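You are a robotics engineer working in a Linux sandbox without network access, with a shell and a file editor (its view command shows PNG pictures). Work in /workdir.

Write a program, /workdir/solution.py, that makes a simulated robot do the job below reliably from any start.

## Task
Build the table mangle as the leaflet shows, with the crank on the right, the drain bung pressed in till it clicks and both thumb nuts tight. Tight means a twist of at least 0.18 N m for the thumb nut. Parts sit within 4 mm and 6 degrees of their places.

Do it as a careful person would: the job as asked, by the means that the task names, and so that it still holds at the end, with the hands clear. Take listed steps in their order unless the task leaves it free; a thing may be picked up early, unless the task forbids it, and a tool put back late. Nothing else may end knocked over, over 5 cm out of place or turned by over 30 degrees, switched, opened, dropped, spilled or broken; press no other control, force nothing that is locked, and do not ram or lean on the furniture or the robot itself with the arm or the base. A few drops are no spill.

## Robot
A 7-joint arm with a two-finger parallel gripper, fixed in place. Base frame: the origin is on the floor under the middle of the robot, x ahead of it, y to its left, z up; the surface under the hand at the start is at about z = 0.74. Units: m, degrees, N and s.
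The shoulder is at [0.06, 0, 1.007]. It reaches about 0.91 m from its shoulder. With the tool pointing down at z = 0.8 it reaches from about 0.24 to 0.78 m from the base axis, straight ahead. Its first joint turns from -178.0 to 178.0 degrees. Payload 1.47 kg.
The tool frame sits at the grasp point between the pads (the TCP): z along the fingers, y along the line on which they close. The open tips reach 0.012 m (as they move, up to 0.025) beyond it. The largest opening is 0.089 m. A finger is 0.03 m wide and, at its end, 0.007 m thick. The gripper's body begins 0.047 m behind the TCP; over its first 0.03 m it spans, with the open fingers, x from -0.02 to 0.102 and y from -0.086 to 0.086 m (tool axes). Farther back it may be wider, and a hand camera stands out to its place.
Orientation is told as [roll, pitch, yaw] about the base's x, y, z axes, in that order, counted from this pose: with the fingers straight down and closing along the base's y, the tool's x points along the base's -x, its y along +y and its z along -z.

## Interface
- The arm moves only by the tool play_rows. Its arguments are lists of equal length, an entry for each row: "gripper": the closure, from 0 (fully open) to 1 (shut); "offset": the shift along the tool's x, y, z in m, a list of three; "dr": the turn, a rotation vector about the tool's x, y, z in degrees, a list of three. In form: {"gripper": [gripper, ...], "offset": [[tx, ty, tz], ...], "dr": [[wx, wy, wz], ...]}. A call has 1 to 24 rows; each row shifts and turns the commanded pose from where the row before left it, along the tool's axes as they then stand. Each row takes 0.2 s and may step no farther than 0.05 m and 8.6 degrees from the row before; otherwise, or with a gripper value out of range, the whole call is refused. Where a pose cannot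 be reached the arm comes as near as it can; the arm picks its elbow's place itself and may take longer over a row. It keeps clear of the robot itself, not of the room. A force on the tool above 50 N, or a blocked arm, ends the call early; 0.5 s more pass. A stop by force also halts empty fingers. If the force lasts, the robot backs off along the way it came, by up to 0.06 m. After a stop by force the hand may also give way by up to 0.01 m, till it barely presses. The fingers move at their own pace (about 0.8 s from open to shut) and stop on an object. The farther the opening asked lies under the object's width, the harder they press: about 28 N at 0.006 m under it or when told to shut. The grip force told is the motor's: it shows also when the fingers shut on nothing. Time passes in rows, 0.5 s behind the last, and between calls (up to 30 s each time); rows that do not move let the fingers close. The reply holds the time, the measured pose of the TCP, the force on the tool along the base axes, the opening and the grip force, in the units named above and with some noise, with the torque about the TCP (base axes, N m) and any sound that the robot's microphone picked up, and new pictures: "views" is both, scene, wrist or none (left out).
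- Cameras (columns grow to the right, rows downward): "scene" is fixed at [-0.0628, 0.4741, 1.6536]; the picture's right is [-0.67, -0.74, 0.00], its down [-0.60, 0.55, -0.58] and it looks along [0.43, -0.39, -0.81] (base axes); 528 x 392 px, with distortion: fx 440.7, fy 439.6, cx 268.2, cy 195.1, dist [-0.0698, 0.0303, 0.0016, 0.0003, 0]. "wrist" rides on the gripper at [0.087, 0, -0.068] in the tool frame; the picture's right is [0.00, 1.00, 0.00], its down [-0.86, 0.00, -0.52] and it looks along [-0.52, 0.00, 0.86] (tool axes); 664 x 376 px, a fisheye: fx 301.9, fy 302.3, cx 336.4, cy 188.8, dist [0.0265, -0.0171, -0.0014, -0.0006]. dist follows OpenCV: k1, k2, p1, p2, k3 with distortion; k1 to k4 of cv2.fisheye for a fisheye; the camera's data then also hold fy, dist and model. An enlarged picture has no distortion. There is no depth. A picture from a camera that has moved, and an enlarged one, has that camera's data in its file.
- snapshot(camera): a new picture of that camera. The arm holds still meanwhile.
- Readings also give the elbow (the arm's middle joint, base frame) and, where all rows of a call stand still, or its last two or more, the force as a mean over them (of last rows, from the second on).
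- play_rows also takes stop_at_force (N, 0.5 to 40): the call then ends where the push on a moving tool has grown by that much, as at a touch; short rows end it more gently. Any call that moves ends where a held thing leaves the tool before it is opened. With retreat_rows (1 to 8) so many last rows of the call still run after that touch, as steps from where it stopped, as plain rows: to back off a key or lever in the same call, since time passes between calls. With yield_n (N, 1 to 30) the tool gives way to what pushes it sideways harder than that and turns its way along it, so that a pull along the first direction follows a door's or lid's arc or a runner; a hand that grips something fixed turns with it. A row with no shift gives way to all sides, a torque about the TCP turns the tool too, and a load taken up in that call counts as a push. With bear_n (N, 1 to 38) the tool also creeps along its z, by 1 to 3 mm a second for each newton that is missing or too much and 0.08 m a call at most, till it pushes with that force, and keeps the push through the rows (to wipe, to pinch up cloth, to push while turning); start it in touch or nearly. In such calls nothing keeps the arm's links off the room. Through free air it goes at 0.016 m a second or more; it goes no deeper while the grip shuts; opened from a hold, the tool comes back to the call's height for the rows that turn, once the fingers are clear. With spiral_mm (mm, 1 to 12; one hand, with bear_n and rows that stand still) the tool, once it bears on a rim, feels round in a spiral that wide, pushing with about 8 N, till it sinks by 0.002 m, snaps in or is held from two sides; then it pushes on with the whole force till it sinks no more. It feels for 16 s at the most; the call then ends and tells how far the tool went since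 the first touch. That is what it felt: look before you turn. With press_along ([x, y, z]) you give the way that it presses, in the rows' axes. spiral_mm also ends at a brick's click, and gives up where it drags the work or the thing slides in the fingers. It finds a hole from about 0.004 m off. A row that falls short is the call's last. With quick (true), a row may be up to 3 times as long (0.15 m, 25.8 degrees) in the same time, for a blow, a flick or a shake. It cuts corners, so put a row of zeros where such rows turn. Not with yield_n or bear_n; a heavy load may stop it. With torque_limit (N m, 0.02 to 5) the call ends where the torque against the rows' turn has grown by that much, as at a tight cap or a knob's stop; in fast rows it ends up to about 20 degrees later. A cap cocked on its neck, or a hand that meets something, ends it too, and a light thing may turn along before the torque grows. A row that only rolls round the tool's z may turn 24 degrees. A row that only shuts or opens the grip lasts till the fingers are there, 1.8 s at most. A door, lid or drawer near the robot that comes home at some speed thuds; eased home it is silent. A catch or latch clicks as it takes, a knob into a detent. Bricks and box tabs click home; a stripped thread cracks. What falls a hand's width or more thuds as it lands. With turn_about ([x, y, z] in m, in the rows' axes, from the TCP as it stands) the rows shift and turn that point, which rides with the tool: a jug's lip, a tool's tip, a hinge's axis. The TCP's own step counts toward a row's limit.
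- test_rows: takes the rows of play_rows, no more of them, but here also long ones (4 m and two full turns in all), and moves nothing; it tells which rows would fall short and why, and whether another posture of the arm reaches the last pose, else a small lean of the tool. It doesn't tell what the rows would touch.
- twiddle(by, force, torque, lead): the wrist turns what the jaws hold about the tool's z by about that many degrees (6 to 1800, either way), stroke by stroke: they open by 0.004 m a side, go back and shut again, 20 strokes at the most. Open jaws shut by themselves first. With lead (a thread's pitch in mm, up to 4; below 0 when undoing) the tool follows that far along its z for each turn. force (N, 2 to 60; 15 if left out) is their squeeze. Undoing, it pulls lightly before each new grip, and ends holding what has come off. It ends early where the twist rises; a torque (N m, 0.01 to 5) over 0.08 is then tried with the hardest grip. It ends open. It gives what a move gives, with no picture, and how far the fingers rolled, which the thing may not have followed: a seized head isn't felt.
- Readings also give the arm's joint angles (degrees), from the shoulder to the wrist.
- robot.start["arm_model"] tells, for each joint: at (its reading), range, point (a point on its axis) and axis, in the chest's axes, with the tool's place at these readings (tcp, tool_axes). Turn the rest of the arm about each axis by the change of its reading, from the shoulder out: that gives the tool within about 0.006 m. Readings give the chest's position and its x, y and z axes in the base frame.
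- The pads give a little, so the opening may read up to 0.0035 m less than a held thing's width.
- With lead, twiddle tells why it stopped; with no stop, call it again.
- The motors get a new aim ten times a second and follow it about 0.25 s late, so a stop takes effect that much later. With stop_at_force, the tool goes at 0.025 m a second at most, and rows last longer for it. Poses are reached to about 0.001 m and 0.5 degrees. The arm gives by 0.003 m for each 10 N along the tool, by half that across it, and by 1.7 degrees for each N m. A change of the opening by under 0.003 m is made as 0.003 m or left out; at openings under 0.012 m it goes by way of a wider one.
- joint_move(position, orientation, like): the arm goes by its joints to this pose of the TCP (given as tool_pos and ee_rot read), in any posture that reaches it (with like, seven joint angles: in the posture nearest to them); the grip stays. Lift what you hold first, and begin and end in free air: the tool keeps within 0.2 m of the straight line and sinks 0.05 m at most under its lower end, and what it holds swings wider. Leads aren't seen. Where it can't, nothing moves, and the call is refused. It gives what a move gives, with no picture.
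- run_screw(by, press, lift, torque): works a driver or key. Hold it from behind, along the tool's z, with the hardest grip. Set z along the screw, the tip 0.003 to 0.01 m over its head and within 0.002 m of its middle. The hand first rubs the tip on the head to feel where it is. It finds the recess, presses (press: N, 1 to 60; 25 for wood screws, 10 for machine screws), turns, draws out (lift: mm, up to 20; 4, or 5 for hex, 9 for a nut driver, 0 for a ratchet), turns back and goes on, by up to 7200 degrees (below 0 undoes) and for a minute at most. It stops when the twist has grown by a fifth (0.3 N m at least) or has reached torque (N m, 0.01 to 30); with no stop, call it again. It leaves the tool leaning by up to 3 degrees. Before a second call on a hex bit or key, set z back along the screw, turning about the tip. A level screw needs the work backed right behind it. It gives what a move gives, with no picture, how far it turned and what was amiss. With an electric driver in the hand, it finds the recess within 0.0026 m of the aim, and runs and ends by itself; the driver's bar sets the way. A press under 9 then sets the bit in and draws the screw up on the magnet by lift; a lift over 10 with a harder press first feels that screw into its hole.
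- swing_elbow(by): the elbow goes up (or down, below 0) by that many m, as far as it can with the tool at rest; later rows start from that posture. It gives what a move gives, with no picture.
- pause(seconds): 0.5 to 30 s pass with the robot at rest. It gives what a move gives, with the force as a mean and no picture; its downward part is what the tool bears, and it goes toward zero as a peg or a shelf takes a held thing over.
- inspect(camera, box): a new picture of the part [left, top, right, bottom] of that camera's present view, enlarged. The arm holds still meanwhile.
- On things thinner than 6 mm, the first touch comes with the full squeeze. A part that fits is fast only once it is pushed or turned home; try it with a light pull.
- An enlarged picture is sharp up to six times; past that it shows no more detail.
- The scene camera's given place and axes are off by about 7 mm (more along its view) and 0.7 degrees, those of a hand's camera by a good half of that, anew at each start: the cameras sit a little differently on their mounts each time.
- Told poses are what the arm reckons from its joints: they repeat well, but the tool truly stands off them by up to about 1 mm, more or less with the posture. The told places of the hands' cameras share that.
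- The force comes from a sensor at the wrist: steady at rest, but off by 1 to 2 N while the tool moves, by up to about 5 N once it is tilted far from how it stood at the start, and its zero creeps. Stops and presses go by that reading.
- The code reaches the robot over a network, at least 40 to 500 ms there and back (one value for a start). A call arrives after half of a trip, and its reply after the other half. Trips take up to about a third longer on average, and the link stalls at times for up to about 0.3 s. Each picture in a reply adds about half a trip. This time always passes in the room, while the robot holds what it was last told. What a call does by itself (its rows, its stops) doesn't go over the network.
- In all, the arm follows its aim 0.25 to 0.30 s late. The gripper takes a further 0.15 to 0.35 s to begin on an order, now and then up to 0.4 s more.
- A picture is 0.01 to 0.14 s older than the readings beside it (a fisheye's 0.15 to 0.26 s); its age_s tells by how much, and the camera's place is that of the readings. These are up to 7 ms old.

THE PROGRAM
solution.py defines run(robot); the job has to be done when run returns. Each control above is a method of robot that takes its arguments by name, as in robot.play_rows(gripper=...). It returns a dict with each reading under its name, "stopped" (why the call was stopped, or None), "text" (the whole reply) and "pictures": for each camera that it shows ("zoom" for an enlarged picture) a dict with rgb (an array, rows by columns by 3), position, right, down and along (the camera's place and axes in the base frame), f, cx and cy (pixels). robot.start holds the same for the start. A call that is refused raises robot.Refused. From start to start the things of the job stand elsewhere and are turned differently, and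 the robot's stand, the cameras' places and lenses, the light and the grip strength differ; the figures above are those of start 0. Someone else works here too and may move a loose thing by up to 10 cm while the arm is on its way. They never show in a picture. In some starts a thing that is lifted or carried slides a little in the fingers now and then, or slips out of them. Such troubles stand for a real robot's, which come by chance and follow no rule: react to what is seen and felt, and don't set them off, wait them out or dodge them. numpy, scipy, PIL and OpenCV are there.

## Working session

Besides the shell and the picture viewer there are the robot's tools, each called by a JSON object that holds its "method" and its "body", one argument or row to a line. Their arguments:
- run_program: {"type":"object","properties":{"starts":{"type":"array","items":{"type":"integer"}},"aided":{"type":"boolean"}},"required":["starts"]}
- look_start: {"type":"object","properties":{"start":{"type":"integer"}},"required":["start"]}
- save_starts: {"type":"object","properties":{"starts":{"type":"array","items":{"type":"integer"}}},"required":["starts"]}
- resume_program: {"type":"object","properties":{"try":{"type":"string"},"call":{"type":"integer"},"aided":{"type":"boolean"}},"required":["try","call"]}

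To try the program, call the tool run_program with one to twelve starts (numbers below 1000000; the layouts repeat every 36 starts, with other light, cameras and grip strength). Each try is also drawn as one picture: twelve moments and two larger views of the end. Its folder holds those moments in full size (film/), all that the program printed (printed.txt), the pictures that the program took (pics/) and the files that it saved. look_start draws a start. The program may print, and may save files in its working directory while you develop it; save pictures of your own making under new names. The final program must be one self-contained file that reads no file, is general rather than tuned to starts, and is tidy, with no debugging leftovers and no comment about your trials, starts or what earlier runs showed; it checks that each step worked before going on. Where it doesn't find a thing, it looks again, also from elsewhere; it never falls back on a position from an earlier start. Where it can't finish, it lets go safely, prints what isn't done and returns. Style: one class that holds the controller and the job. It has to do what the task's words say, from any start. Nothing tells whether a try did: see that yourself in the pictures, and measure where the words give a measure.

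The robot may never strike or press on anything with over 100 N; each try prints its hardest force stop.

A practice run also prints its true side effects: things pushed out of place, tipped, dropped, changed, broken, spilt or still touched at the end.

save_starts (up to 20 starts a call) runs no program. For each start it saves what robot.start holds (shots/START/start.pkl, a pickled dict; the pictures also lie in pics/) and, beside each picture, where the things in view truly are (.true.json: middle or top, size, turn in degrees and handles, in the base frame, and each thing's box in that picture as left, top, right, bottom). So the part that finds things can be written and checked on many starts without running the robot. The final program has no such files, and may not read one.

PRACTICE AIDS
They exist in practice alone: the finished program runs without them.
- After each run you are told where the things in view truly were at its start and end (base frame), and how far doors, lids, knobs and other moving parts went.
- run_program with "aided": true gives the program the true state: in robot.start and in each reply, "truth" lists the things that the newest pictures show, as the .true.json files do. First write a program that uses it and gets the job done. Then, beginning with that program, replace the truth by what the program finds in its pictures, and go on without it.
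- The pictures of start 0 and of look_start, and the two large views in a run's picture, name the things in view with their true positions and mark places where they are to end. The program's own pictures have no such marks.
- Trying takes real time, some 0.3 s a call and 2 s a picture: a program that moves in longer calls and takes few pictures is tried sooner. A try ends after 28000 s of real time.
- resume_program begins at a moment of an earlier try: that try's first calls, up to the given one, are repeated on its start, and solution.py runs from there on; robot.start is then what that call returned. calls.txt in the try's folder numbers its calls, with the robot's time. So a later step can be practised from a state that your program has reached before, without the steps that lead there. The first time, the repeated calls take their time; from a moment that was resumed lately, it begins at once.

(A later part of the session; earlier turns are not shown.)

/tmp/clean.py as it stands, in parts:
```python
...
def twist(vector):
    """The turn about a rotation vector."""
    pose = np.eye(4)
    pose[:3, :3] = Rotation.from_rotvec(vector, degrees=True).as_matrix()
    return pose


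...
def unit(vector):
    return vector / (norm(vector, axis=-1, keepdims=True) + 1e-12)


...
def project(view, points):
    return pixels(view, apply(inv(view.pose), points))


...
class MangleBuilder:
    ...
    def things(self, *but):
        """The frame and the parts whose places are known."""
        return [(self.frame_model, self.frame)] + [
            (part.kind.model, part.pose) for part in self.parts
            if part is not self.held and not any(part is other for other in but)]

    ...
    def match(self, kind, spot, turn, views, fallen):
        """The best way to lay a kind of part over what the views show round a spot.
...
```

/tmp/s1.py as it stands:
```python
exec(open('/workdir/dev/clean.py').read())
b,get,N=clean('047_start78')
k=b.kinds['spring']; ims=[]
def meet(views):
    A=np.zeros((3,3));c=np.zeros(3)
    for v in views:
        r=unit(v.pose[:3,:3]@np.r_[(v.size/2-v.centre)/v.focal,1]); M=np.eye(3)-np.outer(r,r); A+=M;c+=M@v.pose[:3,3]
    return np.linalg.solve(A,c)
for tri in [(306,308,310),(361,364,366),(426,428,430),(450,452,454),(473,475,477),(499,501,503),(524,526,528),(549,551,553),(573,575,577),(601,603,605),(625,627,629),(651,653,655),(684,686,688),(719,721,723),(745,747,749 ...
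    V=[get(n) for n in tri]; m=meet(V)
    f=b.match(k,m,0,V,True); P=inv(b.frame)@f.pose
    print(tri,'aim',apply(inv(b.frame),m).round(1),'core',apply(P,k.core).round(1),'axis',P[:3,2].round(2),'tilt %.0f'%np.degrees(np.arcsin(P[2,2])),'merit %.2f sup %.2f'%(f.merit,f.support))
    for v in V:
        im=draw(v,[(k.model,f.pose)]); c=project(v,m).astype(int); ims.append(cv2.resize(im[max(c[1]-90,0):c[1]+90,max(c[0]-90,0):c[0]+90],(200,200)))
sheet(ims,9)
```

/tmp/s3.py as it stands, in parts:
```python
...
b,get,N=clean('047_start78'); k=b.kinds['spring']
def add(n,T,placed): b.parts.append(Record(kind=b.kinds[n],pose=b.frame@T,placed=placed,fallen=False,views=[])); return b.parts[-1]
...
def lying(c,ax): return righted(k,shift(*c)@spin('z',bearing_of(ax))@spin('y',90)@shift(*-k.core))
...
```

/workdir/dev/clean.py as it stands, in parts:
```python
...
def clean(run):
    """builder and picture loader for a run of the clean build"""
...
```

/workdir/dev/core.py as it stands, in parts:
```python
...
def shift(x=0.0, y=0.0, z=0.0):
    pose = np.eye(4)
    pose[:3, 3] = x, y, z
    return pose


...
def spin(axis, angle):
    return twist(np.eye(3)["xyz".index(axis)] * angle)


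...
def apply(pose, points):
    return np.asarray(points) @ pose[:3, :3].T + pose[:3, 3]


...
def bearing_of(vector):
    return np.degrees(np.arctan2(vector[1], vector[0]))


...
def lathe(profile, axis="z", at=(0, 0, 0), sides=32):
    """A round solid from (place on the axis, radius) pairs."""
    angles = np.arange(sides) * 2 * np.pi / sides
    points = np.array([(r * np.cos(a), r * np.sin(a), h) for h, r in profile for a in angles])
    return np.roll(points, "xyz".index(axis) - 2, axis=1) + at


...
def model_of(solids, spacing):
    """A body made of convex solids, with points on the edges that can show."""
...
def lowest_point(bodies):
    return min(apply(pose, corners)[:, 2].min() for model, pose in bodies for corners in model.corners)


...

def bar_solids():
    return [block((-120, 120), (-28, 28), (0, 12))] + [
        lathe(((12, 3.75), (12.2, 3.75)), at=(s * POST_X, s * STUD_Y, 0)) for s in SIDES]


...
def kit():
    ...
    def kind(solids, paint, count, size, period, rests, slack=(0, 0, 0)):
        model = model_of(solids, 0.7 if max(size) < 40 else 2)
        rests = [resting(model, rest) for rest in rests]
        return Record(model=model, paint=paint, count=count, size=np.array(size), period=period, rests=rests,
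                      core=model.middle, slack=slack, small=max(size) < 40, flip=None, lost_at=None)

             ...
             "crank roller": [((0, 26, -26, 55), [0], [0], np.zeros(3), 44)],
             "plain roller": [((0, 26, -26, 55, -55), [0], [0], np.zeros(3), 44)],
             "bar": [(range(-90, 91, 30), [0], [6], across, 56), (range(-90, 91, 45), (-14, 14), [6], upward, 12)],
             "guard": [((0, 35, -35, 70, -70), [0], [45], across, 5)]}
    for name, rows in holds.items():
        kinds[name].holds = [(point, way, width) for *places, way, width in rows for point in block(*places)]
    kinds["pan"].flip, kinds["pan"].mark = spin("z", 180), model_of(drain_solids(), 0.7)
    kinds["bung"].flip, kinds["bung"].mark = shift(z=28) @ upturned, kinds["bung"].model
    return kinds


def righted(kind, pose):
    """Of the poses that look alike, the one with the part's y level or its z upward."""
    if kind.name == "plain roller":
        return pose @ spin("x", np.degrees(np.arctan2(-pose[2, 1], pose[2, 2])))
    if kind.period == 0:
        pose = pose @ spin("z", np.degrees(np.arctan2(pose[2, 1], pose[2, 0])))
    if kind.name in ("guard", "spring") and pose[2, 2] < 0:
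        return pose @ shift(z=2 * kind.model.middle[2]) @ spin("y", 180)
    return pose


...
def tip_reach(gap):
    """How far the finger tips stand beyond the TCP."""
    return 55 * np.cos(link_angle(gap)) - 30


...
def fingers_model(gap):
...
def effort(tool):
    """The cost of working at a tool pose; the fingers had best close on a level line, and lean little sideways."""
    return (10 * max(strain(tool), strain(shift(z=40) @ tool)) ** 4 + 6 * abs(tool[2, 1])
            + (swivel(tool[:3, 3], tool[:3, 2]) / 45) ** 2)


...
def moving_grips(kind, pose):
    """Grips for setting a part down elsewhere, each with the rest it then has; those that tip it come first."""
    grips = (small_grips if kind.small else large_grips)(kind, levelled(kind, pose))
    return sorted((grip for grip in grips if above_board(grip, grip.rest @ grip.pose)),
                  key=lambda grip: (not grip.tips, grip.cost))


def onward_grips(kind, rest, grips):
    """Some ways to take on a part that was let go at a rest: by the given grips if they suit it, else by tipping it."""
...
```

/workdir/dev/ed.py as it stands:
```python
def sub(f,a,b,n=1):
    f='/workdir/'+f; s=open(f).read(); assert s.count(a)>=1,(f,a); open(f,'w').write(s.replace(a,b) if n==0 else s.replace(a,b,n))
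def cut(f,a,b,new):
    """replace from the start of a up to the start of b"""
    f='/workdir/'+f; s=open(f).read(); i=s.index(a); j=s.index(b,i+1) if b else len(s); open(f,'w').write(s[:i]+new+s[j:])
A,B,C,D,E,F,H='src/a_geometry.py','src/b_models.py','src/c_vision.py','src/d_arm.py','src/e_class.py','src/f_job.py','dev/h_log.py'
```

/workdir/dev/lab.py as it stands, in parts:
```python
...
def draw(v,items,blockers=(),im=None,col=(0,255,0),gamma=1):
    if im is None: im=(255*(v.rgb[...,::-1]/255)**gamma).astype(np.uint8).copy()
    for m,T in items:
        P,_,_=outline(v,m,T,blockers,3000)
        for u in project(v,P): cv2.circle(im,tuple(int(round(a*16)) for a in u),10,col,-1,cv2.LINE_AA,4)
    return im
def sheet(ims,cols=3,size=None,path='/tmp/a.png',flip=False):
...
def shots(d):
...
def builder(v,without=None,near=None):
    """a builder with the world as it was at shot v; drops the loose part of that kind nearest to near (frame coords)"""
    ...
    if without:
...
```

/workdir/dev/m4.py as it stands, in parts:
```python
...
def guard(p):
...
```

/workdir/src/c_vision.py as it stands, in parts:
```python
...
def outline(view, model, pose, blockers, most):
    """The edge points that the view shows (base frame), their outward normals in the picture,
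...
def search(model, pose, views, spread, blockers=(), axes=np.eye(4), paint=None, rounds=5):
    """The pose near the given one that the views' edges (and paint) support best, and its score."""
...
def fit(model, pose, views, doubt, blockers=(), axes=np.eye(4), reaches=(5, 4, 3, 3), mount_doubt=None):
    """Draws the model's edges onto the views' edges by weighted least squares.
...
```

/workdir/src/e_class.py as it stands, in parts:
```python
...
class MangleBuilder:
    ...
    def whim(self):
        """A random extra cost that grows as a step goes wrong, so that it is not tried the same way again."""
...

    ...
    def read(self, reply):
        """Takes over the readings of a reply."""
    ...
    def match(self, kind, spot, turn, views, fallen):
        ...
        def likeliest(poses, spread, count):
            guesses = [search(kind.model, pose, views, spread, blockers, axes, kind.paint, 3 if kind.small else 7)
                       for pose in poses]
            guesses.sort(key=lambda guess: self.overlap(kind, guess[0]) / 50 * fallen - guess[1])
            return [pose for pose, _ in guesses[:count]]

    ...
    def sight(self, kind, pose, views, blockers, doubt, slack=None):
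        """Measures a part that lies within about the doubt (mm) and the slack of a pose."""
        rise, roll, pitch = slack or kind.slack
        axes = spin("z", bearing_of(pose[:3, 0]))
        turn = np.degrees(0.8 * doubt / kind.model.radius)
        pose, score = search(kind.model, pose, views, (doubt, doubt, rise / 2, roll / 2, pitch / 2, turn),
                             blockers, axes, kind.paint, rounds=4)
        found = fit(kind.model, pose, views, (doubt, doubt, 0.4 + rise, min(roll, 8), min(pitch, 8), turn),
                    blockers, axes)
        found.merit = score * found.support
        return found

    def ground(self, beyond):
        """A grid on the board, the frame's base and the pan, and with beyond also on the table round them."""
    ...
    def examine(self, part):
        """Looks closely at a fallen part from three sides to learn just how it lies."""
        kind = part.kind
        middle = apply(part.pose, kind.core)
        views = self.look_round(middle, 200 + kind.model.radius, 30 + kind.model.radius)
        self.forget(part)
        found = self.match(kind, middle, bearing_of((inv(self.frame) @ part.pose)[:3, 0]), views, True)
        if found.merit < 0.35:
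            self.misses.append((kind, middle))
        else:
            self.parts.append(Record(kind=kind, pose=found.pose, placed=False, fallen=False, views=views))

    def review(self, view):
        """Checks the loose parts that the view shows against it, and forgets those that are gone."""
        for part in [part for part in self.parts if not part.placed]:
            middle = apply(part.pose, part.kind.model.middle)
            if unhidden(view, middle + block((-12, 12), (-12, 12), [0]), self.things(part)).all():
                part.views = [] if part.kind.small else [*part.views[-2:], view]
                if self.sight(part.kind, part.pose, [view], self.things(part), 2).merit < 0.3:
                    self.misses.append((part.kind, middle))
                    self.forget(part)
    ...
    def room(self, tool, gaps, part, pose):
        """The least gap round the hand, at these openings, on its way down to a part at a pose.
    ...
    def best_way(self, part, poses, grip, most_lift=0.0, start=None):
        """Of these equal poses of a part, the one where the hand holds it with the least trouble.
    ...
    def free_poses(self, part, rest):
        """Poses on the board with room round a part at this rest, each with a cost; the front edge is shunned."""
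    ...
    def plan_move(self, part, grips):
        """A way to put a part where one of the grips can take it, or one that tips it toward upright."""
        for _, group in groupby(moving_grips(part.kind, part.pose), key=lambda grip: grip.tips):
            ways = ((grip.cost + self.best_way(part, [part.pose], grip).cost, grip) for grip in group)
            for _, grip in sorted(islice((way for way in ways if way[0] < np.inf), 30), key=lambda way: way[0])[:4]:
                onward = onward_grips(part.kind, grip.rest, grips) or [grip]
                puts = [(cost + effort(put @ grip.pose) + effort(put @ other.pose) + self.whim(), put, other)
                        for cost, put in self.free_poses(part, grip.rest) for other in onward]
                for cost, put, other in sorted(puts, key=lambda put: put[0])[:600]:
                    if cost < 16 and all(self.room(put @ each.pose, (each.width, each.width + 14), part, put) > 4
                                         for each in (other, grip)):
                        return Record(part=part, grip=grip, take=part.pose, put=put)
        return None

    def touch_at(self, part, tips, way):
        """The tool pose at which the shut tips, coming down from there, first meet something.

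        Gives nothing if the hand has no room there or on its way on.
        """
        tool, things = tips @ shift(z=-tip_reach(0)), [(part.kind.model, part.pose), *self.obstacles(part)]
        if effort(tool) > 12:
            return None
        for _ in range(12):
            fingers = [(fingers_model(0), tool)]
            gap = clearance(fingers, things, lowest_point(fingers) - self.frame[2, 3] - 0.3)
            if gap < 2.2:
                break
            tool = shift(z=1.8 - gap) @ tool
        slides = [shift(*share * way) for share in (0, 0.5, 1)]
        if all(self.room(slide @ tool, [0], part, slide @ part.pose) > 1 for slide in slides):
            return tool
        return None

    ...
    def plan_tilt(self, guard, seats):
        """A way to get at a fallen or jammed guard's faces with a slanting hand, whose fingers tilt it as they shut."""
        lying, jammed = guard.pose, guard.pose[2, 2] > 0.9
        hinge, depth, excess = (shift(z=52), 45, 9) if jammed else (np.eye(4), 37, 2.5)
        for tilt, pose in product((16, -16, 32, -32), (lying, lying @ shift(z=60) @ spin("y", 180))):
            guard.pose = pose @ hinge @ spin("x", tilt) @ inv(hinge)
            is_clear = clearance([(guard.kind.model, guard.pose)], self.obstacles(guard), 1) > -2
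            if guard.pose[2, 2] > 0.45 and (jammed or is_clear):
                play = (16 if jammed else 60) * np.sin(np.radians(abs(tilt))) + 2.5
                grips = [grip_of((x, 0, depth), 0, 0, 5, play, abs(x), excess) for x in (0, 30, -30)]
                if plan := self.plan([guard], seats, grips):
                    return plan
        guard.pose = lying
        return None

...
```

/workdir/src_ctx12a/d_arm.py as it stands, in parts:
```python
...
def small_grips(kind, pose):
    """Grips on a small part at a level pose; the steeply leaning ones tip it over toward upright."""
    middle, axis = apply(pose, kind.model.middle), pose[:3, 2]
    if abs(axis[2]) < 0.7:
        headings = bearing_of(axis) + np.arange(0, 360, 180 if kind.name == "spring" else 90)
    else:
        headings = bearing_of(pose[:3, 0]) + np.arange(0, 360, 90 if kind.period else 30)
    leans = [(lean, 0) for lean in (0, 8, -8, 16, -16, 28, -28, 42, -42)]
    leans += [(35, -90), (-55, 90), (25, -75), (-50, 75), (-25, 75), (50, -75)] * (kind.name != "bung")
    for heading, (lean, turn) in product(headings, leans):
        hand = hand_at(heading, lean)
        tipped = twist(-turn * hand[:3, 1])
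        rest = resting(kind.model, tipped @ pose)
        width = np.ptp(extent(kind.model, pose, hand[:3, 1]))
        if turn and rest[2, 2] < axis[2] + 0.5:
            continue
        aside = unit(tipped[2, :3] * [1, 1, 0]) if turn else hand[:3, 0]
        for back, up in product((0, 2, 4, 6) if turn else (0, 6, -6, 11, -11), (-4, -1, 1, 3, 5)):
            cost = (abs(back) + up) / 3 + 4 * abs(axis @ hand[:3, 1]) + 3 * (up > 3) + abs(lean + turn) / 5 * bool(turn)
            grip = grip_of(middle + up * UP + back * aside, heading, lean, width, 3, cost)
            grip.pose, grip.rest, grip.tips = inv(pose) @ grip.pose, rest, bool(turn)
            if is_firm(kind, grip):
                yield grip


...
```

```bash
cd /workdir && cat > /tmp/e.py <<'E'
exec(open('/workdir/dev/ed.py').read())
sub(B,'''def bar_solids():''','''def coil_solids():
    return [lathe(((z, 7.4), (z + 1.4, 7.4))) for z in np.linspace(0.6, 19.8, 8)]


def bar_solids():''')
sub(B,'''    return kinds


def righted(kind, pose):
    """Of the poses that look alike, the one with the part's y level or its z upward."""
''','''    kinds["spring"].mark = model_of(coil_solids(), 1.5)
    return kinds


def looks_of(kind, pose):
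    """The model by which to measure a part; a lying spring's coils show better than its outline."""
    return kind.mark if kind.name == "spring" and abs(pose[2, 2]) < 0.7 else kind.model


def end_for_end(kind, pose):
    """The pose turned about the part's middle so that its z points the other way."""
    return pose @ shift(z=2 * kind.model.middle[2]) @ spin("y", 180)


def righted(kind, pose):
    """Of the poses that look alike, the one with the part's y level or its z upward."""
''')
sub(B,'''    if kind.name in ("guard", "spring") and pose[2, 2] < 0:
        return pose @ shift(z=2 * kind.model.middle[2]) @ spin("y", 180)
    return pose
''','''    return end_for_end(kind, pose) if kind.name in ("guard", "spring") and pose[2, 2] < 0 else pose
''')
sub(E,'''            guesses = [search(kind.model, pose, views, spread, blockers, axes, kind.paint, 3 if kind.small else 7)
                       for pose in poses]
''','''            guesses = [search(looks_of(kind, pose), pose, views, spread, blockers, axes, kind.paint,
                              3 if kind.small else 7) for pose in poses]
''')
cut(E,'''        axes = spin("z", bearing_of(pose[:3, 0]))
        turn = np.degrees(0.8''','''        found.merit = score * found.support
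        return found

    def ground''','''        model, axes = looks_of(kind, pose), spin("z", bearing_of(pose[:3, 0]))
        turn = np.degrees(0.8 * doubt / kind.model.radius)
        pose, score = search(model, pose, views, (doubt, doubt, rise / 2, roll / 2, pitch / 2, turn),
                             blockers, axes, kind.paint, rounds=4)
        found = fit(model, pose, views, (doubt, doubt, 0.4 + rise, min(roll, 8), min(pitch, 8), turn), blockers, axes)
''')
cut(E,'''        for _, group in groupby(moving_grips(part.kind, part.pose)''','''    def touch_at''','''        kind = part.kind
        poses = [part.pose, end_for_end(kind, part.pose)] if looks_of(kind, part.pose) is not kind.model else [part.pose]
        takes = sorted(((grip, pose) for pose in poses for grip in moving_grips(kind, pose)),
                       key=lambda take: (not take[0].tips, take[0].cost))
        for _, group in groupby(takes, key=lambda take: take[0].tips):
            ways = ((grip.cost + self.best_way(part, [pose], grip).cost, grip, pose) for grip, pose in group)
            ways = sorted(islice((way for way in ways if way[0] < np.inf), 30), key=lambda way: way[0])
            for _, grip, pose in ways[:4]:
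                onward = onward_grips(kind, grip.rest, grips) or [grip]
                puts = [(cost + effort(put @ grip.pose) + effort(put @ other.pose) + self.whim(), put, other)
                        for cost, put in self.free_poses(part, grip.rest) for other in onward]
                for cost, put, other in sorted(puts, key=lambda put: put[0])[:600]:
                    if cost < 16 and all(self.room(put @ each.pose, (each.width, each.width + 14), part, put) > 4
                                         for each in (other, grip)):
                        return Record(part=part, grip=grip, take=pose, put=put)
        return None

''')
sub(E,'(lying, lying @ shift(z=60) @ spin("y", 180))','(lying, end_for_end(guard.kind, lying))')
E
python3 /tmp/e.py; python3 /tmp/s1.py 2>&1 | cut -c1-150; cat >> /tmp/s3.py <<'E'
p=add('spring',lying((242.5,65.4,7.7),(.56,-.83)),0)
for pose in (p.pose,end_for_end(k,p.pose)):
  for g in moving_grips(k,pose):
    if g.tips:
        T=pose@g.pose; gaps=(g.width-1,g.width+6)
        print('lean %.0f'%np.degrees(np.arcsin(-T[2,0])),'tipz %.1f'%(apply(T,[0,0,tip_reach(g.width)])[2]-749),'low %.1f'%(lowest_point([(fingers_model(15),T)])-749),'eff %.1f'%effort(T),'room %.1f'%b.room(T,gaps,p,pose),end=' | ')
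  print();print()
E
sed -i 's/^for c,ax in \[\(.*\)\]:$/for c,ax in [\1][:4]:/' /tmp/s3.py; python3 /tmp/s3.py
```

```text
/tmp/s1.py:12: RuntimeWarning: invalid value encountered in arcsin
  print(tri,'aim',apply(inv(b.frame),m).round(1),'core',apply(P,k.core).round(1),'axis',P[:3,2].round(2),'tilt %.0f'%np.degrees(np.arcsin(P[2,2])),'me
frame [411.9 381.3 749.0 | 0.0 0.0 -45.0] 0.8274296094459582 mount [1.3 1.5 1.0 | 0.1 -0.1 -0.1]
(306, 308, 310) aim [  1.7 176.2   4.5] core [  3.3 176.1  -0.8] axis [-0.54  0.84  0.  ] tilt 0 merit 0.59 sup 0.61
(361, 364, 366) aim [  4.9 175.8   3.1] core [  2.2 176.1   8.8] axis [0. 0. 1.] tilt nan merit 0.66 sup 0.65
(426, 428, 430) aim [-30.5 124.6   8.8] core [-33.2 124.6   7.1] axis [-1.   -0.09  0.  ] tilt 0 merit 0.63 sup 0.66
(450, 452, 454) aim [-33.7 126.9   8.4] core [-34.7 124.7   7.3] axis [-1.   -0.09  0.  ] tilt 0 merit 0.64 sup 0.68
(473, 475, 477) aim [ 59.7 124.7   5.9] core [ 59.7 124.    6.1] axis [-0.97  0.25  0.  ] tilt 0 merit 0.59 sup 0.67
(499, 501, 503) aim [239.5  65.    5.9] core [238.9  65.7   6. ] axis [-0.44  0.9   0.  ] tilt 0 merit 0.51 sup 0.63
(524, 526, 528) aim [239.3  34.7   6.3] core [239.9  34.4   6.5] axis [ 0.63 -0.78  0.  ] tilt 0 merit 0.58 sup 0.64
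(549, 551, 553) aim [239.4  95.1   6.2] core [238.9  95.5   7.4] axis [ 0.69 -0.72  0.  ] tilt 0 merit 0.57 sup 0.64
(573, 575, 577) aim [237.7  97.2   9.2] core [239.4  95.7   7.2] axis [-0.73  0.69  0.  ] tilt 0 merit 0.56 sup 0.65
(601, 603, 605) aim [269.6  35.    5.4] core [268.6  36.7   7.2] axis [ 0.56 -0.83  0.  ] tilt 0 merit 0.57 sup 0.67
(625, 627, 629) aim [270.5  40.1   8.4] core [269.3  37.3   6.8] axis [ 0.67 -0.74  0.  ] tilt 0 merit 0.54 sup 0.61
(651, 653, 655) aim [240.1  65.    6.5] core [242.5  64.6   6.5] axis [ 0.83 -0.56  0.  ] tilt 0 merit 0.54 sup 0.64
(684, 686, 688) aim [243.   66.4   2.8] core [240.1  66.1   6.7] axis [-0.82  0.57  0.  ] tilt 0 merit 0.51 sup 0.59
(719, 721, 723) aim [247.2  73.4   5.4] core [246.6  71.8   7.2] axis [ 0.83 -0.55  0.  ] tilt 0 merit 0.60 sup 0.69
(745, 747, 749) aim [247.8  73.    4.9] core [246.5  71.8   7.2] axis [ 0.84 -0.54  0.  ] tilt 0 merit 0.59 sup 0.63
(775, 777, 779) aim [247.1  73.4   4.9] core [246.4  72.1   7. ] axis [ 0.87 -0.5   0.  ] tilt 0 merit 0.54 sup 0.64
frame [411.9 381.3 749.0 | 0.0 0.0 -45.0] 0.8274296094459582 mount [1.3 1.5 1.0 | 0.1 -0.1 -0.1]
(-33.2, 124.7, 6.8) (1, 0.07) 1 tips 51 ok 0 -> (True, '[-27.2 125.2 0.8 | 23.0 0.8 -174.5]') 2.4
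(-33.2, 124.7, 6.8) (1, 0.07) -1 tips 51 ok 1 -> (True, '[-181.1 -52.4 0.8 | 14.9 -9.7 113.3]') 2.0
(61.1, 125.8, 4.7) (-0.95, 0.31) 1 tips 51 ok 0 -> (True, '[57.2 124.4 0.8 | -1.6 14.9 11.9]') 2.1
(61.1, 125.8, 4.7) (-0.95, 0.31) -1 tips 51 ok 1 -> (True, '[241.3 -22.5 0.8 | 8.1 -13.5 61.6]') 1.9
(61.1, 125.8, 7.7) (-0.95, 0.31) 1 tips 51 ok 0 -> (True, '[57.2 124.4 0.8 | -1.6 14.9 11.9]') 2.2
(61.1, 125.8, 7.7) (-0.95, 0.31) -1 tips 51 ok 1 -> (True, '[241.3 -22.5 0.8 | 8.1 -13.5 61.6]') 1.9
(242.5, 65.4, 6.9) (0.56, -0.83) 1 tips 51 ok 1 -> (True, '[241.2 -22.5 0.8 | 8.4 -13.4 63.6]') 1.9
(242.5, 65.4, 6.9) (0.56, -0.83) -1 tips 51 ok 0 -> (True, '[241.6 32.7 0.8 | -16.2 8.6 123.2]') 1.9
lean 50 tipz 3.7 low -7.8 eff 0.8 room 0.0 | lean -50 tipz 3.7 low -7.8 eff 1.6 room 0.0 | lean 50 tipz 3.7 low -7.8 eff 0.8 room 0.0 | lean -50 tipz 3.7 low -7.8 eff 1.6 room 0.0 | lean 50 tipz 6.7 low -4.8 eff 0.8 room 0.0 | lean -50 tipz 6.7 low -4.8 eff 1.5 room 0.0 | lean 25 tipz 3.7 low -2.6 eff 0.2 room 0.0 | lean 50 tipz 3.7 low -7.8 eff 0.8 room 0.0 | lean -50 tipz 3.7 low -7.8 eff 1.6 room 0.0 | lean 50 tipz 8.7 low -2.8 eff 0.8 room 0.0 | lean 50 tipz 6.7 low -4.8 eff 0.8 room 0.0 | lean 25 tipz 6.7 low 0.4 eff 0.2 room 0.0 | lean -50 tipz 8.7 low -2.8 eff 1.5 room 0.0 | lean -50 tipz 6.7 low -4.8 eff 1.6 room 0.0 | lean 25 tipz 3.7 low -2.6 eff 0.2 room 0.0 | lean 50 tipz 3.7 low -7.8 eff 0.8 room 0.0 | lean -50 tipz 3.7 low -7.8 eff 1.6 room 0.0 | lean 25 tipz 6.7 low 0.4 eff 0.2 room 0.0 | lean 50 tipz 10.7 low -0.8 eff 0.8 room 0.0 | lean 50 tipz 8.7 low -2.8 eff 0.8 room 0.0 | lean 50 tipz 6.7 low -4.8 eff 0.8 room 0.0 | lean -50 tipz 10.7 low -0.8 eff 1.5 room 0.0 | lean -50 tipz 8.7 low -2.8 eff 1.5 room 0.0 | lean -50 tipz 6.7 low -4.8 eff 1.6 room 0.0 | lean 50 tipz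 10.7 low -0.8 eff 0.8 room 0.0 | lean 50 tipz 8.7 low -2.8 eff 0.8 room 0.0 | lean 50 tipz 6.7 low -4.8 eff 0.8 room 0.0 | lean -55 tipz 3.7 low -8.6 eff 2.4 room 0.0 | lean -50 tipz 10.7 low -0.8 eff 1.5 room 0.0 | lean -50 tipz 8.7 low -2.8 eff 1.5 room 0.0 | lean -50 tipz 6.7 low -4.8 eff 1.6 room 0.0 | lean -55 tipz 3.7 low -8.6 eff 2.4 room 0.0 | lean -55 tipz 6.7 low -5.6 eff 2.3 room 0.0 | lean 35 tipz 3.7 low -4.9 eff 0.4 room 0.0 | lean -55 tipz 3.7 low -8.6 eff 2.4 room 0.0 | lean -55 tipz 8.7 low -3.6 eff 2.3 room 0.0 | lean -55 tipz 6.7 low -5.6 eff 2.3 room 0.0 | lean 35 tipz 3.7 low -4.9 eff 0.4 room 0.0 | lean -55 tipz 3.7 low -8.6 eff 2.4 room 0.0 | lean 35 tipz 6.7 low -1.9 eff 0.4 room 0.0 | lean -55 tipz 10.7 low -1.6 eff 2.3 room 0.0 | lean -55 tipz 8.7 low -3.6 eff 2.3 room 0.0 | lean -55 tipz 6.7 low -5.6 eff 2.4 room 0.0 | lean 35 tipz 6.7 low -1.9 eff 0.4 room 0.0 | lean 50 tipz 12.7 low 1.2 eff 0.8 room 0.0 | lean -55 tipz 10.7 low -1.6 eff 2.3 room 0.0 | lean -55 tipz 8.7 low -3.6 eff 2.3 room 0.0 | lean -55 tipz 6.7 low -5.6 eff 2.4 room 0.0 | lean -50 tipz 12.7 low 1.2 eff 1.5 room 10.0 | lean -55 tipz 12.7 low 0.4 eff 2.2 room 0.0 | lean -55 tipz 12.7 low 0.4 eff 2.2 room 0.0 | 

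lean 50 tipz 3.7 low -7.8 eff 230.0 room 0.0 | lean -50 tipz 3.7 low -7.8 eff 230.0 room 0.0 | lean 50 tipz 3.7 low -7.8 eff 242.5 room 0.0 | lean -50 tipz 3.7 low -7.8 eff 242.5 room 0.0 | lean 50 tipz 6.7 low -4.8 eff 228.6 room 0.0 | lean -50 tipz 6.7 low -4.8 eff 228.6 room 0.0 | lean -50 tipz 3.7 low -7.8 eff 255.6 room 0.0 | lean 25 tipz 3.7 low -2.6 eff 3.7 room 0.0 | lean 50 tipz 3.7 low -7.8 eff 255.6 room 0.0 | lean 25 tipz 6.7 low 0.4 eff 3.3 room 0.0 | lean 50 tipz 8.7 low -2.8 eff 227.7 room 0.0 | lean 50 tipz 6.7 low -4.8 eff 241.1 room 0.0 | lean -50 tipz 8.7 low -2.8 eff 227.7 room 0.0 | lean -50 tipz 6.7 low -4.8 eff 241.1 room 0.0 | lean 25 tipz 3.7 low -2.6 eff 4.2 room 0.0 | lean 50 tipz 3.7 low -7.8 eff 269.2 room 0.0 | lean -50 tipz 3.7 low -7.8 eff 269.2 room 0.0 | lean 25 tipz 6.7 low 0.4 eff 3.8 room 0.0 | lean 50 tipz 10.7 low -0.8 eff 226.9 room 0.0 | lean 50 tipz 8.7 low -2.8 eff 240.2 room 0.0 | lean 50 tipz 6.7 low -4.8 eff 254.1 room 0.0 | lean -50 tipz 10.7 low -0.8 eff 226.9 room 0.0 | lean -50 tipz 8.7 low -2.8 eff 240.2 room 0.0 | lean -50 tipz 6.7 low -4.8 eff 254.1 room 0.0 | lean 50 tipz 10.7 low -0.8 eff 239.4 room 0.0 | lean 50 tipz 8.7 low -2.8 eff 253.2 room 0.0 | lean 50 tipz 6.7 low -4.8 eff 267.7 room 0.0 | lean -55 tipz 3.7 low -8.6 eff 376.4 room 0.0 | lean -50 tipz 10.7 low -0.8 eff 239.4 room 0.0 | lean -50 tipz 8.7 low -2.8 eff 253.2 room 0.0 | lean -50 tipz 6.7 low -4.8 eff 267.7 room 0.0 | lean -55 tipz 3.7 low -8.6 eff 394.7 room 0.0 | lean -55 tipz 6.7 low -5.6 eff 373.6 room 0.0 | lean 35 tipz 3.7 low -4.9 eff 34.6 room 0.0 | lean -55 tipz 3.7 low -8.6 eff 413.8 room 0.0 | lean -55 tipz 8.7 low -3.6 eff 371.9 room 0.0 | lean -55 tipz 6.7 low -5.6 eff 391.9 room 0.0 | lean 35 tipz 3.7 low -4.9 eff 37.5 room 0.0 | lean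 -55 tipz 3.7 low -8.6 eff 433.6 room 0.0 | lean 35 tipz 6.7 low -1.9 eff 34.9 room 0.0 | lean -55 tipz 10.7 low -1.6 eff 370.2 room 0.0 | lean -55 tipz 8.7 low -3.6 eff 390.1 room 0.0 | lean -55 tipz 6.7 low -5.6 eff 410.9 room 0.0 | lean 35 tipz 6.7 low -1.9 eff 37.8 room 0.0 | lean 50 tipz 12.7 low 1.2 eff 226.1 room 0.0 | lean -55 tipz 10.7 low -1.6 eff 388.3 room 0.0 | lean -55 tipz 8.7 low -3.6 eff 409.0 room 0.0 | lean -55 tipz 6.7 low -5.6 eff 430.5 room 0.0 | lean -50 tipz 12.7 low 1.2 eff 226.1 room -31.0 | lean -55 tipz 12.7 low 0.4 eff 368.5 room 0.0 | lean -55 tipz 12.7 low 0.4 eff 386.7 room 0.0 | 
```

```bash
cd /workdir && sed -i 's/(-4, -1, 1, 3, 5)):/(-4, -1, 0, 1, 3, 5)):/' src/d_arm.py && for d in runs/0[34]*; do [ -f $d/shots.pkl ] && grep -H "FORGET spring" -A1 $d/log.txt | grep "match spring" | cut -c1-170; done | wc -l; for d in runs/0[34]*; do [ -f $d/shots.pkl ] && grep -H "FORGET spring" -A1 $d/log.txt | grep "match spring" | sed 's/runs.//; s/.log.txt-//; s/  */ /g' | cut -c1-170; done
```

```text
59
033_start34 524 match spring 0.95 sup 0.86 n 314 [175.7 -8.7 -0.4 | -2.9 2.0 109.4] pics [53, 54, 55]
033_start34 642 match spring 0.83 sup 0.89 n 364 [239.5 65.2 -1.9 | 0.0 0.0 154.8] pics [63, 64, 65]
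033_start35 708 match spring 0.56 sup 0.75 n 362 [239.4 -23.3 -0.7 | 0.0 0.0 48.2] pics [59, 60, 61]
033_start37 608 match spring 0.74 sup 0.80 n 363 [270.7 4.7 -0.9 | 0.0 0.0 8.9] pics [64, 65, 66]
033_start37 751 match spring 0.53 sup 0.72 n 365 [244.9 -8.1 7.2 | -64.3 -72.4 -64.3] pics [84, 85, 86]
033_start37 800 match spring 0.40 sup 0.62 n 362 [229.6 38.8 7.0 | 120.5 -13.5 120.5] pics [90, 91, 92]
033_start37 850 match spring 0.46 sup 0.70 n 354 [250.9 62.2 7.4 | -9.3 -89.6 -9.3] pics [96, 97, 98]
033_start37 898 match spring 0.48 sup 0.68 n 365 [248.6 70.5 5.9 | 22.4 -88.0 22.4] pics [102, 103, 104]
033_start37 948 match spring 0.41 sup 0.66 n 363 [250.8 71.3 5.6 | 22.5 -87.9 22.5] pics [108, 109, 110]
033_start37 994 match spring 0.46 sup 0.67 n 365 [231.3 61.4 6.0 | -110.6 -29.2 -110.6] pics [114, 115, 116]
033_start37 1035 match spring 0.48 sup 0.71 n 362 [247.1 74.6 7.0 | 38.9 -83.8 38.9] pics [120, 121, 122]
033_start37 1093 match spring 0.39 sup 0.61 n 352 [249.8 62.1 6.9 | -14.9 -89.1 -14.9] pics [126, 127, 128]
033_start37 1152 match spring 0.53 sup 0.74 n 360 [230.2 68.5 7.2 | 116.5 -20.3 116.5] pics [132, 133, 134]
033_start37 1211 match spring 0.34 sup 0.61 n 365 [231.8 69.3 5.6 | 113.0 -25.8 113.0] pics [138, 139, 140]
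033_start37 1283 match spring 0.49 sup 0.72 n 351 [250.7 60.7 7.4 | -15.5 -89.0 -15.5] pics [147, 148, 149]
033_start37 1411 match spring 0.38 sup 0.44 n 219 [-64.9 -34.6 36.4 | 0.3 -90.0 0.3] pics [162, 163, 164]
034_start39 2095 match spring 0.40 sup 0.54 n 295 [-81.5 44.4 33.2 | 69.0 -69.5 69.0] pics [217, 218, 219]
034_start40 1045 match spring 0.76 sup 0.85 n 370 [159.3 123.4 -1.5 | 0.0 0.0 6.3] pics [106, 107, 108]
034_start40 1153 match spring 0.80 sup 0.81 n 366 [-85.0 109.2 -0.8 | -5.3 4.6 98.3] pics [116, 117, 118]
034_start40 1259 match spring 0.78 sup 0.86 n 361 [-8.2 112.2 -1.1 | -2.7 -2.9 -85.7] pics [132, 133, 134]
034_start44 866 match spring 0.67 sup 0.74 n 371 [172.6 98.7 -0.1 | 0.0 0.0 -24.7] pics [89, 90, 91]
034_start44 1020 match spring 0.41 sup 0.52 n 265 [86.2 36.7 35.6 | 0.1 -90.0 0.1] pics [108, 109, 110]
034_start47 884 match spring 0.84 sup 0.82 n 364 [240.4 -24.6 0.6 | 0.0 0.0 -1.2] pics [92, 93, 94]
037_start52 792 match spring 0.94 sup 0.83 n 365 [240.4 5.4 -0.6 | 0.0 0.0 49.9] pics [72, 73, 74]
037_start53 671 match spring 0.83 sup 0.75 n 362 [129.9 154.1 0.2 | 0.0 0.0 23.2] pics [64, 65, 66]
037_start54 665 match spring 0.85 sup 0.84 n 365 [62.6 126.9 -0.2 | -10.7 0.1 178.3] pics [64, 65, 66]
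037_start55 612 match spring 1.09 sup 0.85 n 366 [240.8 6.7 -0.0 | 0.0 0.0 10.4] pics [61, 62, 63]
037_start58 569 match spring 0.88 sup 0.78 n 366 [59.5 -114.8 -1.3 | 1.1 2.9 -39.4] pics [54, 55, 56]
041_start63 774 match spring 0.86 sup 0.82 n 368 [370.9 -23.5 -1.4 | 0.0 0.0 12.6] pics [80, 81, 82]
041_start63 918 match spring 0.61 sup 0.63 n 370 [353.5 -48.4 6.2 | -38.2 -84.0 -38.2] pics [97, 98, 99, 100]
041_start63 978 match spring 0.68 sup 0.68 n 370 [336.9 -33.8 6.9 | 104.6 -37.2 104.6] pics [104, 105, 106, 107]
041_start63 996 match spring 0.69 sup 0.71 n 366 [336.8 -34.7 6.6 | 108.2 -32.7 108.2] pics [108, 109, 110]
041_start63 1065 match spring 0.68 sup 0.67 n 352 [354.4 -46.3 6.3 | -25.8 -87.3 -25.8] pics [118, 119, 120]
041_start63 1131 match spring 0.75 sup 0.75 n 347 [354.5 -47.1 7.0 | -28.3 -86.7 -28.3] pics [128, 129, 130]
041_start63 1236 match spring 0.62 sup 0.65 n 370 [353.4 -47.5 7.4 | -38.0 -84.1 -38.0] pics [141, 142, 143, 144]
041_start63 1254 match spring 0.65 sup 0.60 n 351 [355.2 -46.6 6.9 | -26.2 -87.2 -26.2] pics [145, 146, 147]
041_start63 1328 match spring 0.76 sup 0.75 n 365 [301.9 -21.1 0.1 | 0.0 0.0 41.5] pics [152, 153, 154]
041_start65 965 match spring 0.77 sup 0.75 n 362 [-10.9 100.1 6.7 | 127.0 -0.5 127.0] pics [96, 97, 98]
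041_start65 1069 match spring 0.75 sup 0.73 n 368 [-180.4 -51.2 -1.6 | 0.0 0.0 107.3] pics [106, 107, 108]
044_start71 633 match spring 0.65 sup 0.83 n 360 [240.8 -23.7 -2.2 | 0.2 -3.4 8.2] pics [64, 65, 66]
044_start73 1122 match spring 0.91 sup 0.81 n 366 [301.0 6.5 -0.1 | 0.0 0.0 55.4] pics [110, 111, 112]
044_start73 1225 match spring 0.95 sup 0.78 n 365 [233.8 118.9 -1.1 | 0.0 0.0 31.2] pics [127, 128, 129]
044_start74 911 match spring 0.78 sup 0.80 n 367 [52.4 104.5 7.1 | -28.5 -86.7 -28.5] pics [97, 98, 99]
044_start74 980 match spring 0.78 sup 0.79 n 365 [188.0 100.0 -0.3 | 0.0 0.0 2.7] pics [107, 108, 109]
044_start74 1078 match spring 0.66 sup 0.70 n 354 [41.5 123.1 7.3 | -5.1 -89.9 -5.1] pics [117, 118, 119]
044_start74 1136 match spring 0.66 sup 0.67 n 355 [42.1 122.5 7.4 | -5.6 -89.9 -5.6] pics [126, 127, 128]
044_start74 1193 match spring 0.65 sup 0.69 n 359 [21.1 125.2 7.1 | 123.6 -7.7 123.6] pics [135, 136, 137]
044_start74 1242 match spring 0.60 sup 0.63 n 366 [-181.2 -50.7 -1.8 | 0.0 0.0 116.0] pics [141, 142, 143]
044_start76 720 match spring 0.64 sup 0.68 n 360 [250.9 131.5 7.1 | 126.6 -1.4 126.6] pics [74, 75, 76]
044_start76 789 match spring 0.69 sup 0.69 n 318 [299.7 127.3 7.8 | 2.8 -90.0 2.8] pics [83, 84, 85]
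044_start76 862 match spring 0.40 sup 0.71 n 365 [255.3 113.8 -3.0 | -7.9 -16.5 -50.7] pics [92, 93, 94]
044_start76 924 match spring 0.57 sup 0.59 n 362 [264.9 117.3 7.2 | 3.5 -90.0 3.5] pics [102, 103, 104]
044_start76 996 match spring 0.70 sup 0.67 n 374 [232.6 111.8 5.8 | 116.3 7.1 -130.3] pics [111, 112, 113]
044_start76 1065 match spring 0.70 sup 0.62 n 368 [173.9 99.4 6.1 | -119.7 -14.9 -119.7] pics [120, 121, 122]
044_start76 1108 match spring 0.63 sup 0.59 n 361 [232.3 105.4 7.8 | 93.5 -49.7 93.5] pics [126, 127, 128]
044_start76 1160 match spring 0.70 sup 0.70 n 372 [244.5 86.5 8.0 | -44.1 -81.9 -44.1] pics [135, 136, 137]
044_start76 1219 match spring 0.63 sup 0.59 n 365 [245.2 86.1 7.4 | -43.5 -82.2 -43.5] pics [141, 142, 143]
044_start76 1282 match spring 0.61 sup 0.69 n 361 [232.9 104.8 7.2 | 89.1 -46.8 97.2] pics [153, 154, 155]
044_start76 1337 match spring 0.82 sup 0.80 n 365 [243.6 92.0 -0.7 | 0.0 0.0 -76.7] pics [159, 160, 161]
```

```bash
cd /workdir && for d in runs/0[34]*; do [ -f $d/shots.pkl ] && grep -H "FORGET spring" -A1 $d/log.txt | grep "match spring" | sed 's/runs.//; s/.log.txt-//; s/  */ /g' | cut -c1-170; done > /tmp/sp.txt; cat > /tmp/s4.py <<'E'
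exec(open('/workdir/dev/clean.py').read())
import re
cases=[];cache={}
for l in open('/tmp/sp.txt'):
    run=l.split()[0]; pics=eval(l[l.index('pics')+5:]); P=np.array([float(x) for x in re.findall(r'-?\d+\.\d',l[l.index('['):l.index(']')])])
    if run not in cache: cache[run]=shots(run)
    V=[cache[run][n] for n in pics]; T=shift(*P[:3])@twist(P[3:])
    b=builder(V[-1]); b.parts=[p for p in b.parts if p.placed or p.kind.name!='spring']
    cases.append((run,pics,b,V,apply(b.frame@T,b.kinds['spring'].core),abs(T[2,2])>0.7))
b,get,N=clean('047_start78')
def meet(views):
    A=np.zeros((3,3));c=np.zeros(3)
    for v in views:
        r=unit(v.pose[:3,:3]@np.r_[(v.size/2-v.centre)/v.focal,1]); M=np.eye(3)-np.outer(r,r); A+=M;c+=M@v.pose[:3,3]
    return np.linalg.solve(A,c)
for tri in [(306,308,310),(361,364,366),(396,399,401),(426,428,430),(450,452,454),(473,475,477),(499,501,503),(651,653,655),(798,800,802)]:
    V=[get(n) for n in tri]; cases.append(('047',tri,b,V,meet(V),tri[0]==798))
ims=[]
for run,pics,b,V,m,up in cases:
    k=b.kinds['spring']; F=[]; old=b.sight
    def sight(*a,**kw): F.append(old(*a,**kw)); return F[-1]
    b.sight=sight; f=b.match(k,m,0,V,True); del b.sight
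    out=[]
    for u in (True,False):
        c=[x for x in F if (abs(x.pose[2,2])>0.7)==u]
        if c:
            x=max(c,key=lambda x:x.merit); out.append('%s m %.2f ring %.2f z %.1f'%('UP' if u else 'LY',x.merit,search(k.mark,x.pose,V,(0.5,0.5,0.5,0,0,0),b.things(),rounds=1)[1],apply(x.pose,k.core)[2]-749))
        else: out.append('--')
    print(run,pics[0],'was','UP' if up else 'LY','now','UP' if abs(f.pose[2,2])>0.7 else 'LY','%.2f'%f.merit,out,flush=True)
    v=V[1]; im=draw(v,[(k.model,f.pose)]); c=np.clip(project(v,m).astype(int),80,v.size-80); im=cv2.resize(im[c[1]-80:c[1]+80,c[0]-80:c[0]+80],(150,150)); cv2.putText(im,run[-2:]+' %d'%pics[0],(3,14),0,0.45,(255,0,255),1); ims.append(im)
sheet(ims,10)
E
time python3 /tmp/s4.py
```

```text
frame [411.9 381.3 749.0 | 0.0 0.0 -45.0] 0.8274296094459582 mount [1.3 1.5 1.0 | 0.1 -0.1 -0.1]
033_start34 53 was UP now UP 1.08 ['UP m 1.08 ring 0.65 z 10.1', 'LY m 0.10 ring 0.13 z 17.5']
033_start34 63 was UP now UP 1.09 ['UP m 1.09 ring 0.54 z 8.7', 'LY m 0.22 ring 0.15 z 8.2']
033_start35 59 was UP now UP 0.68 ['UP m 0.68 ring 0.40 z 10.4', 'LY m 0.16 ring 0.15 z 8.8']
033_start37 64 was UP now UP 0.84 ['UP m 0.84 ring 0.50 z 9.5', 'LY m 0.10 ring 0.15 z 10.1']
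033_start37 84 was LY now LY 0.39 ['UP m 0.36 ring 0.33 z 0.1', 'LY m 0.39 ring 0.34 z 5.3']
033_start37 90 was LY now LY 0.66 ['UP m 0.49 ring 0.26 z 3.1', 'LY m 0.66 ring 0.43 z 6.8']
033_start37 96 was LY now LY 0.46 ['UP m 0.45 ring 0.24 z 2.8', 'LY m 0.46 ring 0.36 z 4.7']
033_start37 102 was LY now LY 0.67 ['UP m 0.44 ring 0.41 z 0.2', 'LY m 0.67 ring 0.42 z 5.8']
033_start37 108 was LY now LY 0.68 ['UP m 0.43 ring 0.35 z 0.4', 'LY m 0.68 ring 0.40 z 6.6']
033_start37 114 was LY now LY 0.71 ['UP m 0.44 ring 0.33 z 0.8', 'LY m 0.71 ring 0.40 z 6.6']
033_start37 120 was LY now LY 0.54 ['UP m 0.41 ring 0.27 z 1.4', 'LY m 0.54 ring 0.34 z 5.4']
033_start37 126 was LY now LY 0.52 ['UP m 0.44 ring 0.30 z -0.6', 'LY m 0.52 ring 0.39 z 5.5']
033_start37 132 was LY now LY 0.46 ['UP m 0.45 ring 0.33 z -1.4', 'LY m 0.46 ring 0.37 z 4.7']
033_start37 138 was LY now LY 0.57 ['UP m 0.51 ring 0.30 z 3.0', 'LY m 0.57 ring 0.39 z 5.9']
033_start37 147 was LY now LY 0.54 ['UP m 0.44 ring 0.27 z 4.0', 'LY m 0.54 ring 0.39 z 5.1']
033_start37 162 was LY now UP -0.06 ['UP m 0.32 ring 0.15 z 41.4', 'LY m 0.10 ring 0.16 z 40.7']
034_start39 217 was LY now UP -0.13 ['UP m 0.37 ring 0.11 z 27.8', 'LY m 0.07 ring 0.19 z 37.9']
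034_start40 106 was UP now UP 0.96 ['UP m 0.96 ring 0.51 z 9.1', 'LY m 0.17 ring 0.15 z 9.6']
034_start40 116 was UP now UP 1.10 ['UP m 1.10 ring 0.57 z 9.8', 'LY m 0.25 ring 0.14 z 8.9']
034_start40 132 was UP now UP 0.93 ['UP m 0.93 ring 0.51 z 9.5', 'LY m 0.22 ring 0.15 z 8.9']
034_start44 89 was UP now UP 0.93 ['UP m 0.93 ring 0.51 z 10.6', 'LY m 0.20 ring 0.15 z 10.0']
034_start44 108 was LY now UP -0.04 ['UP m 0.33 ring 0.14 z 28.4', 'LY m 0.33 ring 0.01 z 34.0']
034_start47 92 was UP now UP 1.03 ['UP m 1.03 ring 0.48 z 11.2', 'LY m 0.17 ring 0.14 z 9.2']
037_start52 72 was UP now UP 0.95 ['UP m 0.95 ring 0.46 z 10.1', 'LY m 0.21 ring 0.14 z 8.4']
037_start53 64 was UP now UP 0.82 ['UP m 0.82 ring 0.48 z 10.9', 'LY m 0.12 ring 0.17 z 10.2']
037_start54 64 was UP now UP 0.83 ['UP m 0.83 ring 0.50 z 10.3', 'LY m 0.12 ring 0.18 z 10.4']
037_start55 61 was UP now UP 1.10 ['UP m 1.10 ring 0.52 z 10.3', 'LY m 0.27 ring 0.18 z 8.2']
037_start58 54 was UP now UP 0.93 ['UP m 0.93 ring 0.48 z 9.4', 'LY m 0.18 ring 0.14 z 8.4']
041_start63 80 was UP now UP 0.86 ['UP m 0.86 ring 0.41 z 9.6', 'LY m 0.20 ring 0.17 z 8.8']
041_start63 97 was LY now UP 0.43 ['UP m 0.58 ring 0.37 z 2.8', 'LY m 0.20 ring 0.08 z 6.5']
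041_start63 104 was LY now UP 0.39 ['UP m 0.55 ring 0.30 z 1.0', 'LY m 0.23 ring 0.11 z 6.9']
041_start63 108 was LY now LY 0.56 ['UP m 0.45 ring 0.33 z 4.0', 'LY m 0.56 ring 0.42 z 6.4']
041_start63 118 was LY now UP 0.63 ['UP m 0.63 ring 0.24 z 8.3', 'LY m 0.36 ring 0.42 z 7.2']
041_start63 128 was LY now LY 0.60 ['UP m 0.55 ring 0.34 z 6.0', 'LY m 0.60 ring 0.46 z 7.2']
041_start63 141 was LY now UP 0.42 ['UP m 0.62 ring 0.25 z 1.7', 'LY m 0.22 ring 0.27 z 7.7']
041_start63 145 was LY now LY 0.56 ['UP m 0.47 ring 0.27 z 6.5', 'LY m 0.56 ring 0.41 z 7.5']
041_start63 152 was UP now UP 0.77 ['UP m 0.77 ring 0.41 z 10.7', 'LY m 0.11 ring 0.13 z 9.4']
041_start65 96 was LY now LY 0.68 ['UP m 0.43 ring 0.30 z -2.0', 'LY m 0.68 ring 0.42 z 5.8']
041_start65 106 was UP now UP 0.67 ['UP m 0.77 ring 0.53 z 9.1', 'LY m 0.14 ring 0.11 z 8.4']
044_start71 64 was UP now UP 0.63 ['UP m 0.69 ring 0.41 z 8.0', 'LY m 0.15 ring 0.13 z 8.2']
044_start73 110 was UP now UP 0.92 ['UP m 0.92 ring 0.49 z 10.6', 'LY m 0.20 ring 0.18 z 8.7']
044_start73 127 was UP now UP 0.91 ['UP m 0.91 ring 0.51 z 9.8', 'LY m 0.20 ring 0.14 z 8.1']
044_start74 97 was LY now LY 0.62 ['UP m 0.41 ring 0.26 z 4.9', 'LY m 0.62 ring 0.40 z 7.1']
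044_start74 107 was UP now UP 0.80 ['UP m 0.80 ring 0.41 z 10.1', 'LY m 0.16 ring 0.14 z 8.4']
044_start74 117 was LY now LY 0.55 ['UP m 0.42 ring 0.34 z 1.8', 'LY m 0.55 ring 0.43 z 7.3']
044_start74 126 was LY now LY 0.56 ['UP m 0.46 ring 0.31 z 4.4', 'LY m 0.56 ring 0.42 z 7.5']
044_start74 135 was LY now LY 0.58 ['UP m 0.44 ring 0.30 z 4.3', 'LY m 0.58 ring 0.47 z 6.1']
044_start74 141 was UP now UP 0.66 ['UP m 0.81 ring 0.57 z 9.0', 'LY m 0.09 ring 0.09 z 5.1']
044_start76 74 was LY now LY 0.53 ['UP m 0.40 ring 0.18 z 6.5', 'LY m 0.53 ring 0.37 z 6.1']
044_start76 83 was LY now LY 0.59 ['UP m 0.53 ring 0.23 z 5.4', 'LY m 0.59 ring 0.40 z 6.0']
044_start76 92 was UP now LY 0.49 ['UP m 0.44 ring 0.32 z 2.5', 'LY m 0.49 ring 0.31 z 5.5']
044_start76 102 was LY now LY 0.55 ['UP m 0.39 ring 0.30 z 3.8', 'LY m 0.55 ring 0.33 z 6.4']
044_start76 111 was LY now LY 0.67 ['UP m 0.43 ring 0.28 z 8.9', 'LY m 0.67 ring 0.39 z 6.9']
044_start76 120 was LY now LY 0.64 ['UP m 0.38 ring 0.24 z 11.0', 'LY m 0.64 ring 0.42 z 6.2']
044_start76 126 was LY now LY 0.54 ['UP m 0.35 ring 0.19 z 5.8', 'LY m 0.54 ring 0.39 z 8.2']
044_start76 135 was LY now LY 0.57 ['UP m 0.37 ring 0.23 z 2.8', 'LY m 0.57 ring 0.38 z 8.3']
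044_start76 141 was LY now LY 0.52 ['UP m 0.37 ring 0.28 z 2.9', 'LY m 0.52 ring 0.33 z 6.0']
044_start76 153 was LY now LY 0.50 ['UP m 0.37 ring 0.20 z 4.2', 'LY m 0.50 ring 0.35 z 5.1']
044_start76 159 was UP now UP 0.78 ['UP m 0.78 ring 0.46 z 9.2', 'LY m 0.19 ring 0.15 z 8.1']
047 306 was LY now LY 0.59 ['UP m 0.35 ring 0.28 z 2.1', 'LY m 0.59 ring 0.32 z -0.8']
047 361 was LY now UP 0.66 ['UP m 0.66 ring 0.20 z 8.9', 'LY m 0.31 ring 0.37 z -2.5']
047 396 was LY now UP 0.64 ['UP m 0.64 ring 0.25 z 2.8', 'LY m 0.29 ring 0.35 z -1.6']
047 426 was LY now LY 0.63 ['UP m 0.46 ring 0.30 z 6.7', 'LY m 0.63 ring 0.42 z 7.2']
047 450 was LY now LY 0.64 ['UP m 0.46 ring 0.34 z 6.5', 'LY m 0.64 ring 0.43 z 7.3']
047 473 was LY now LY 0.59 ['UP m 0.50 ring 0.29 z -0.1', 'LY m 0.59 ring 0.40 z 6.1']
047 499 was LY now LY 0.51 ['UP m 0.42 ring 0.28 z 2.5', 'LY m 0.51 ring 0.33 z 6.0']
047 651 was LY now LY 0.54 ['UP m 0.43 ring 0.31 z 2.0', 'LY m 0.54 ring 0.32 z 6.6']
047 798 was UP now UP 1.09 ['UP m 1.09 ring 0.50 z 10.1', 'LY m 0.19 ring 0.14 z 8.4']
real	5m4.766s
user	4m54.694s
sys	0m5.967s
```

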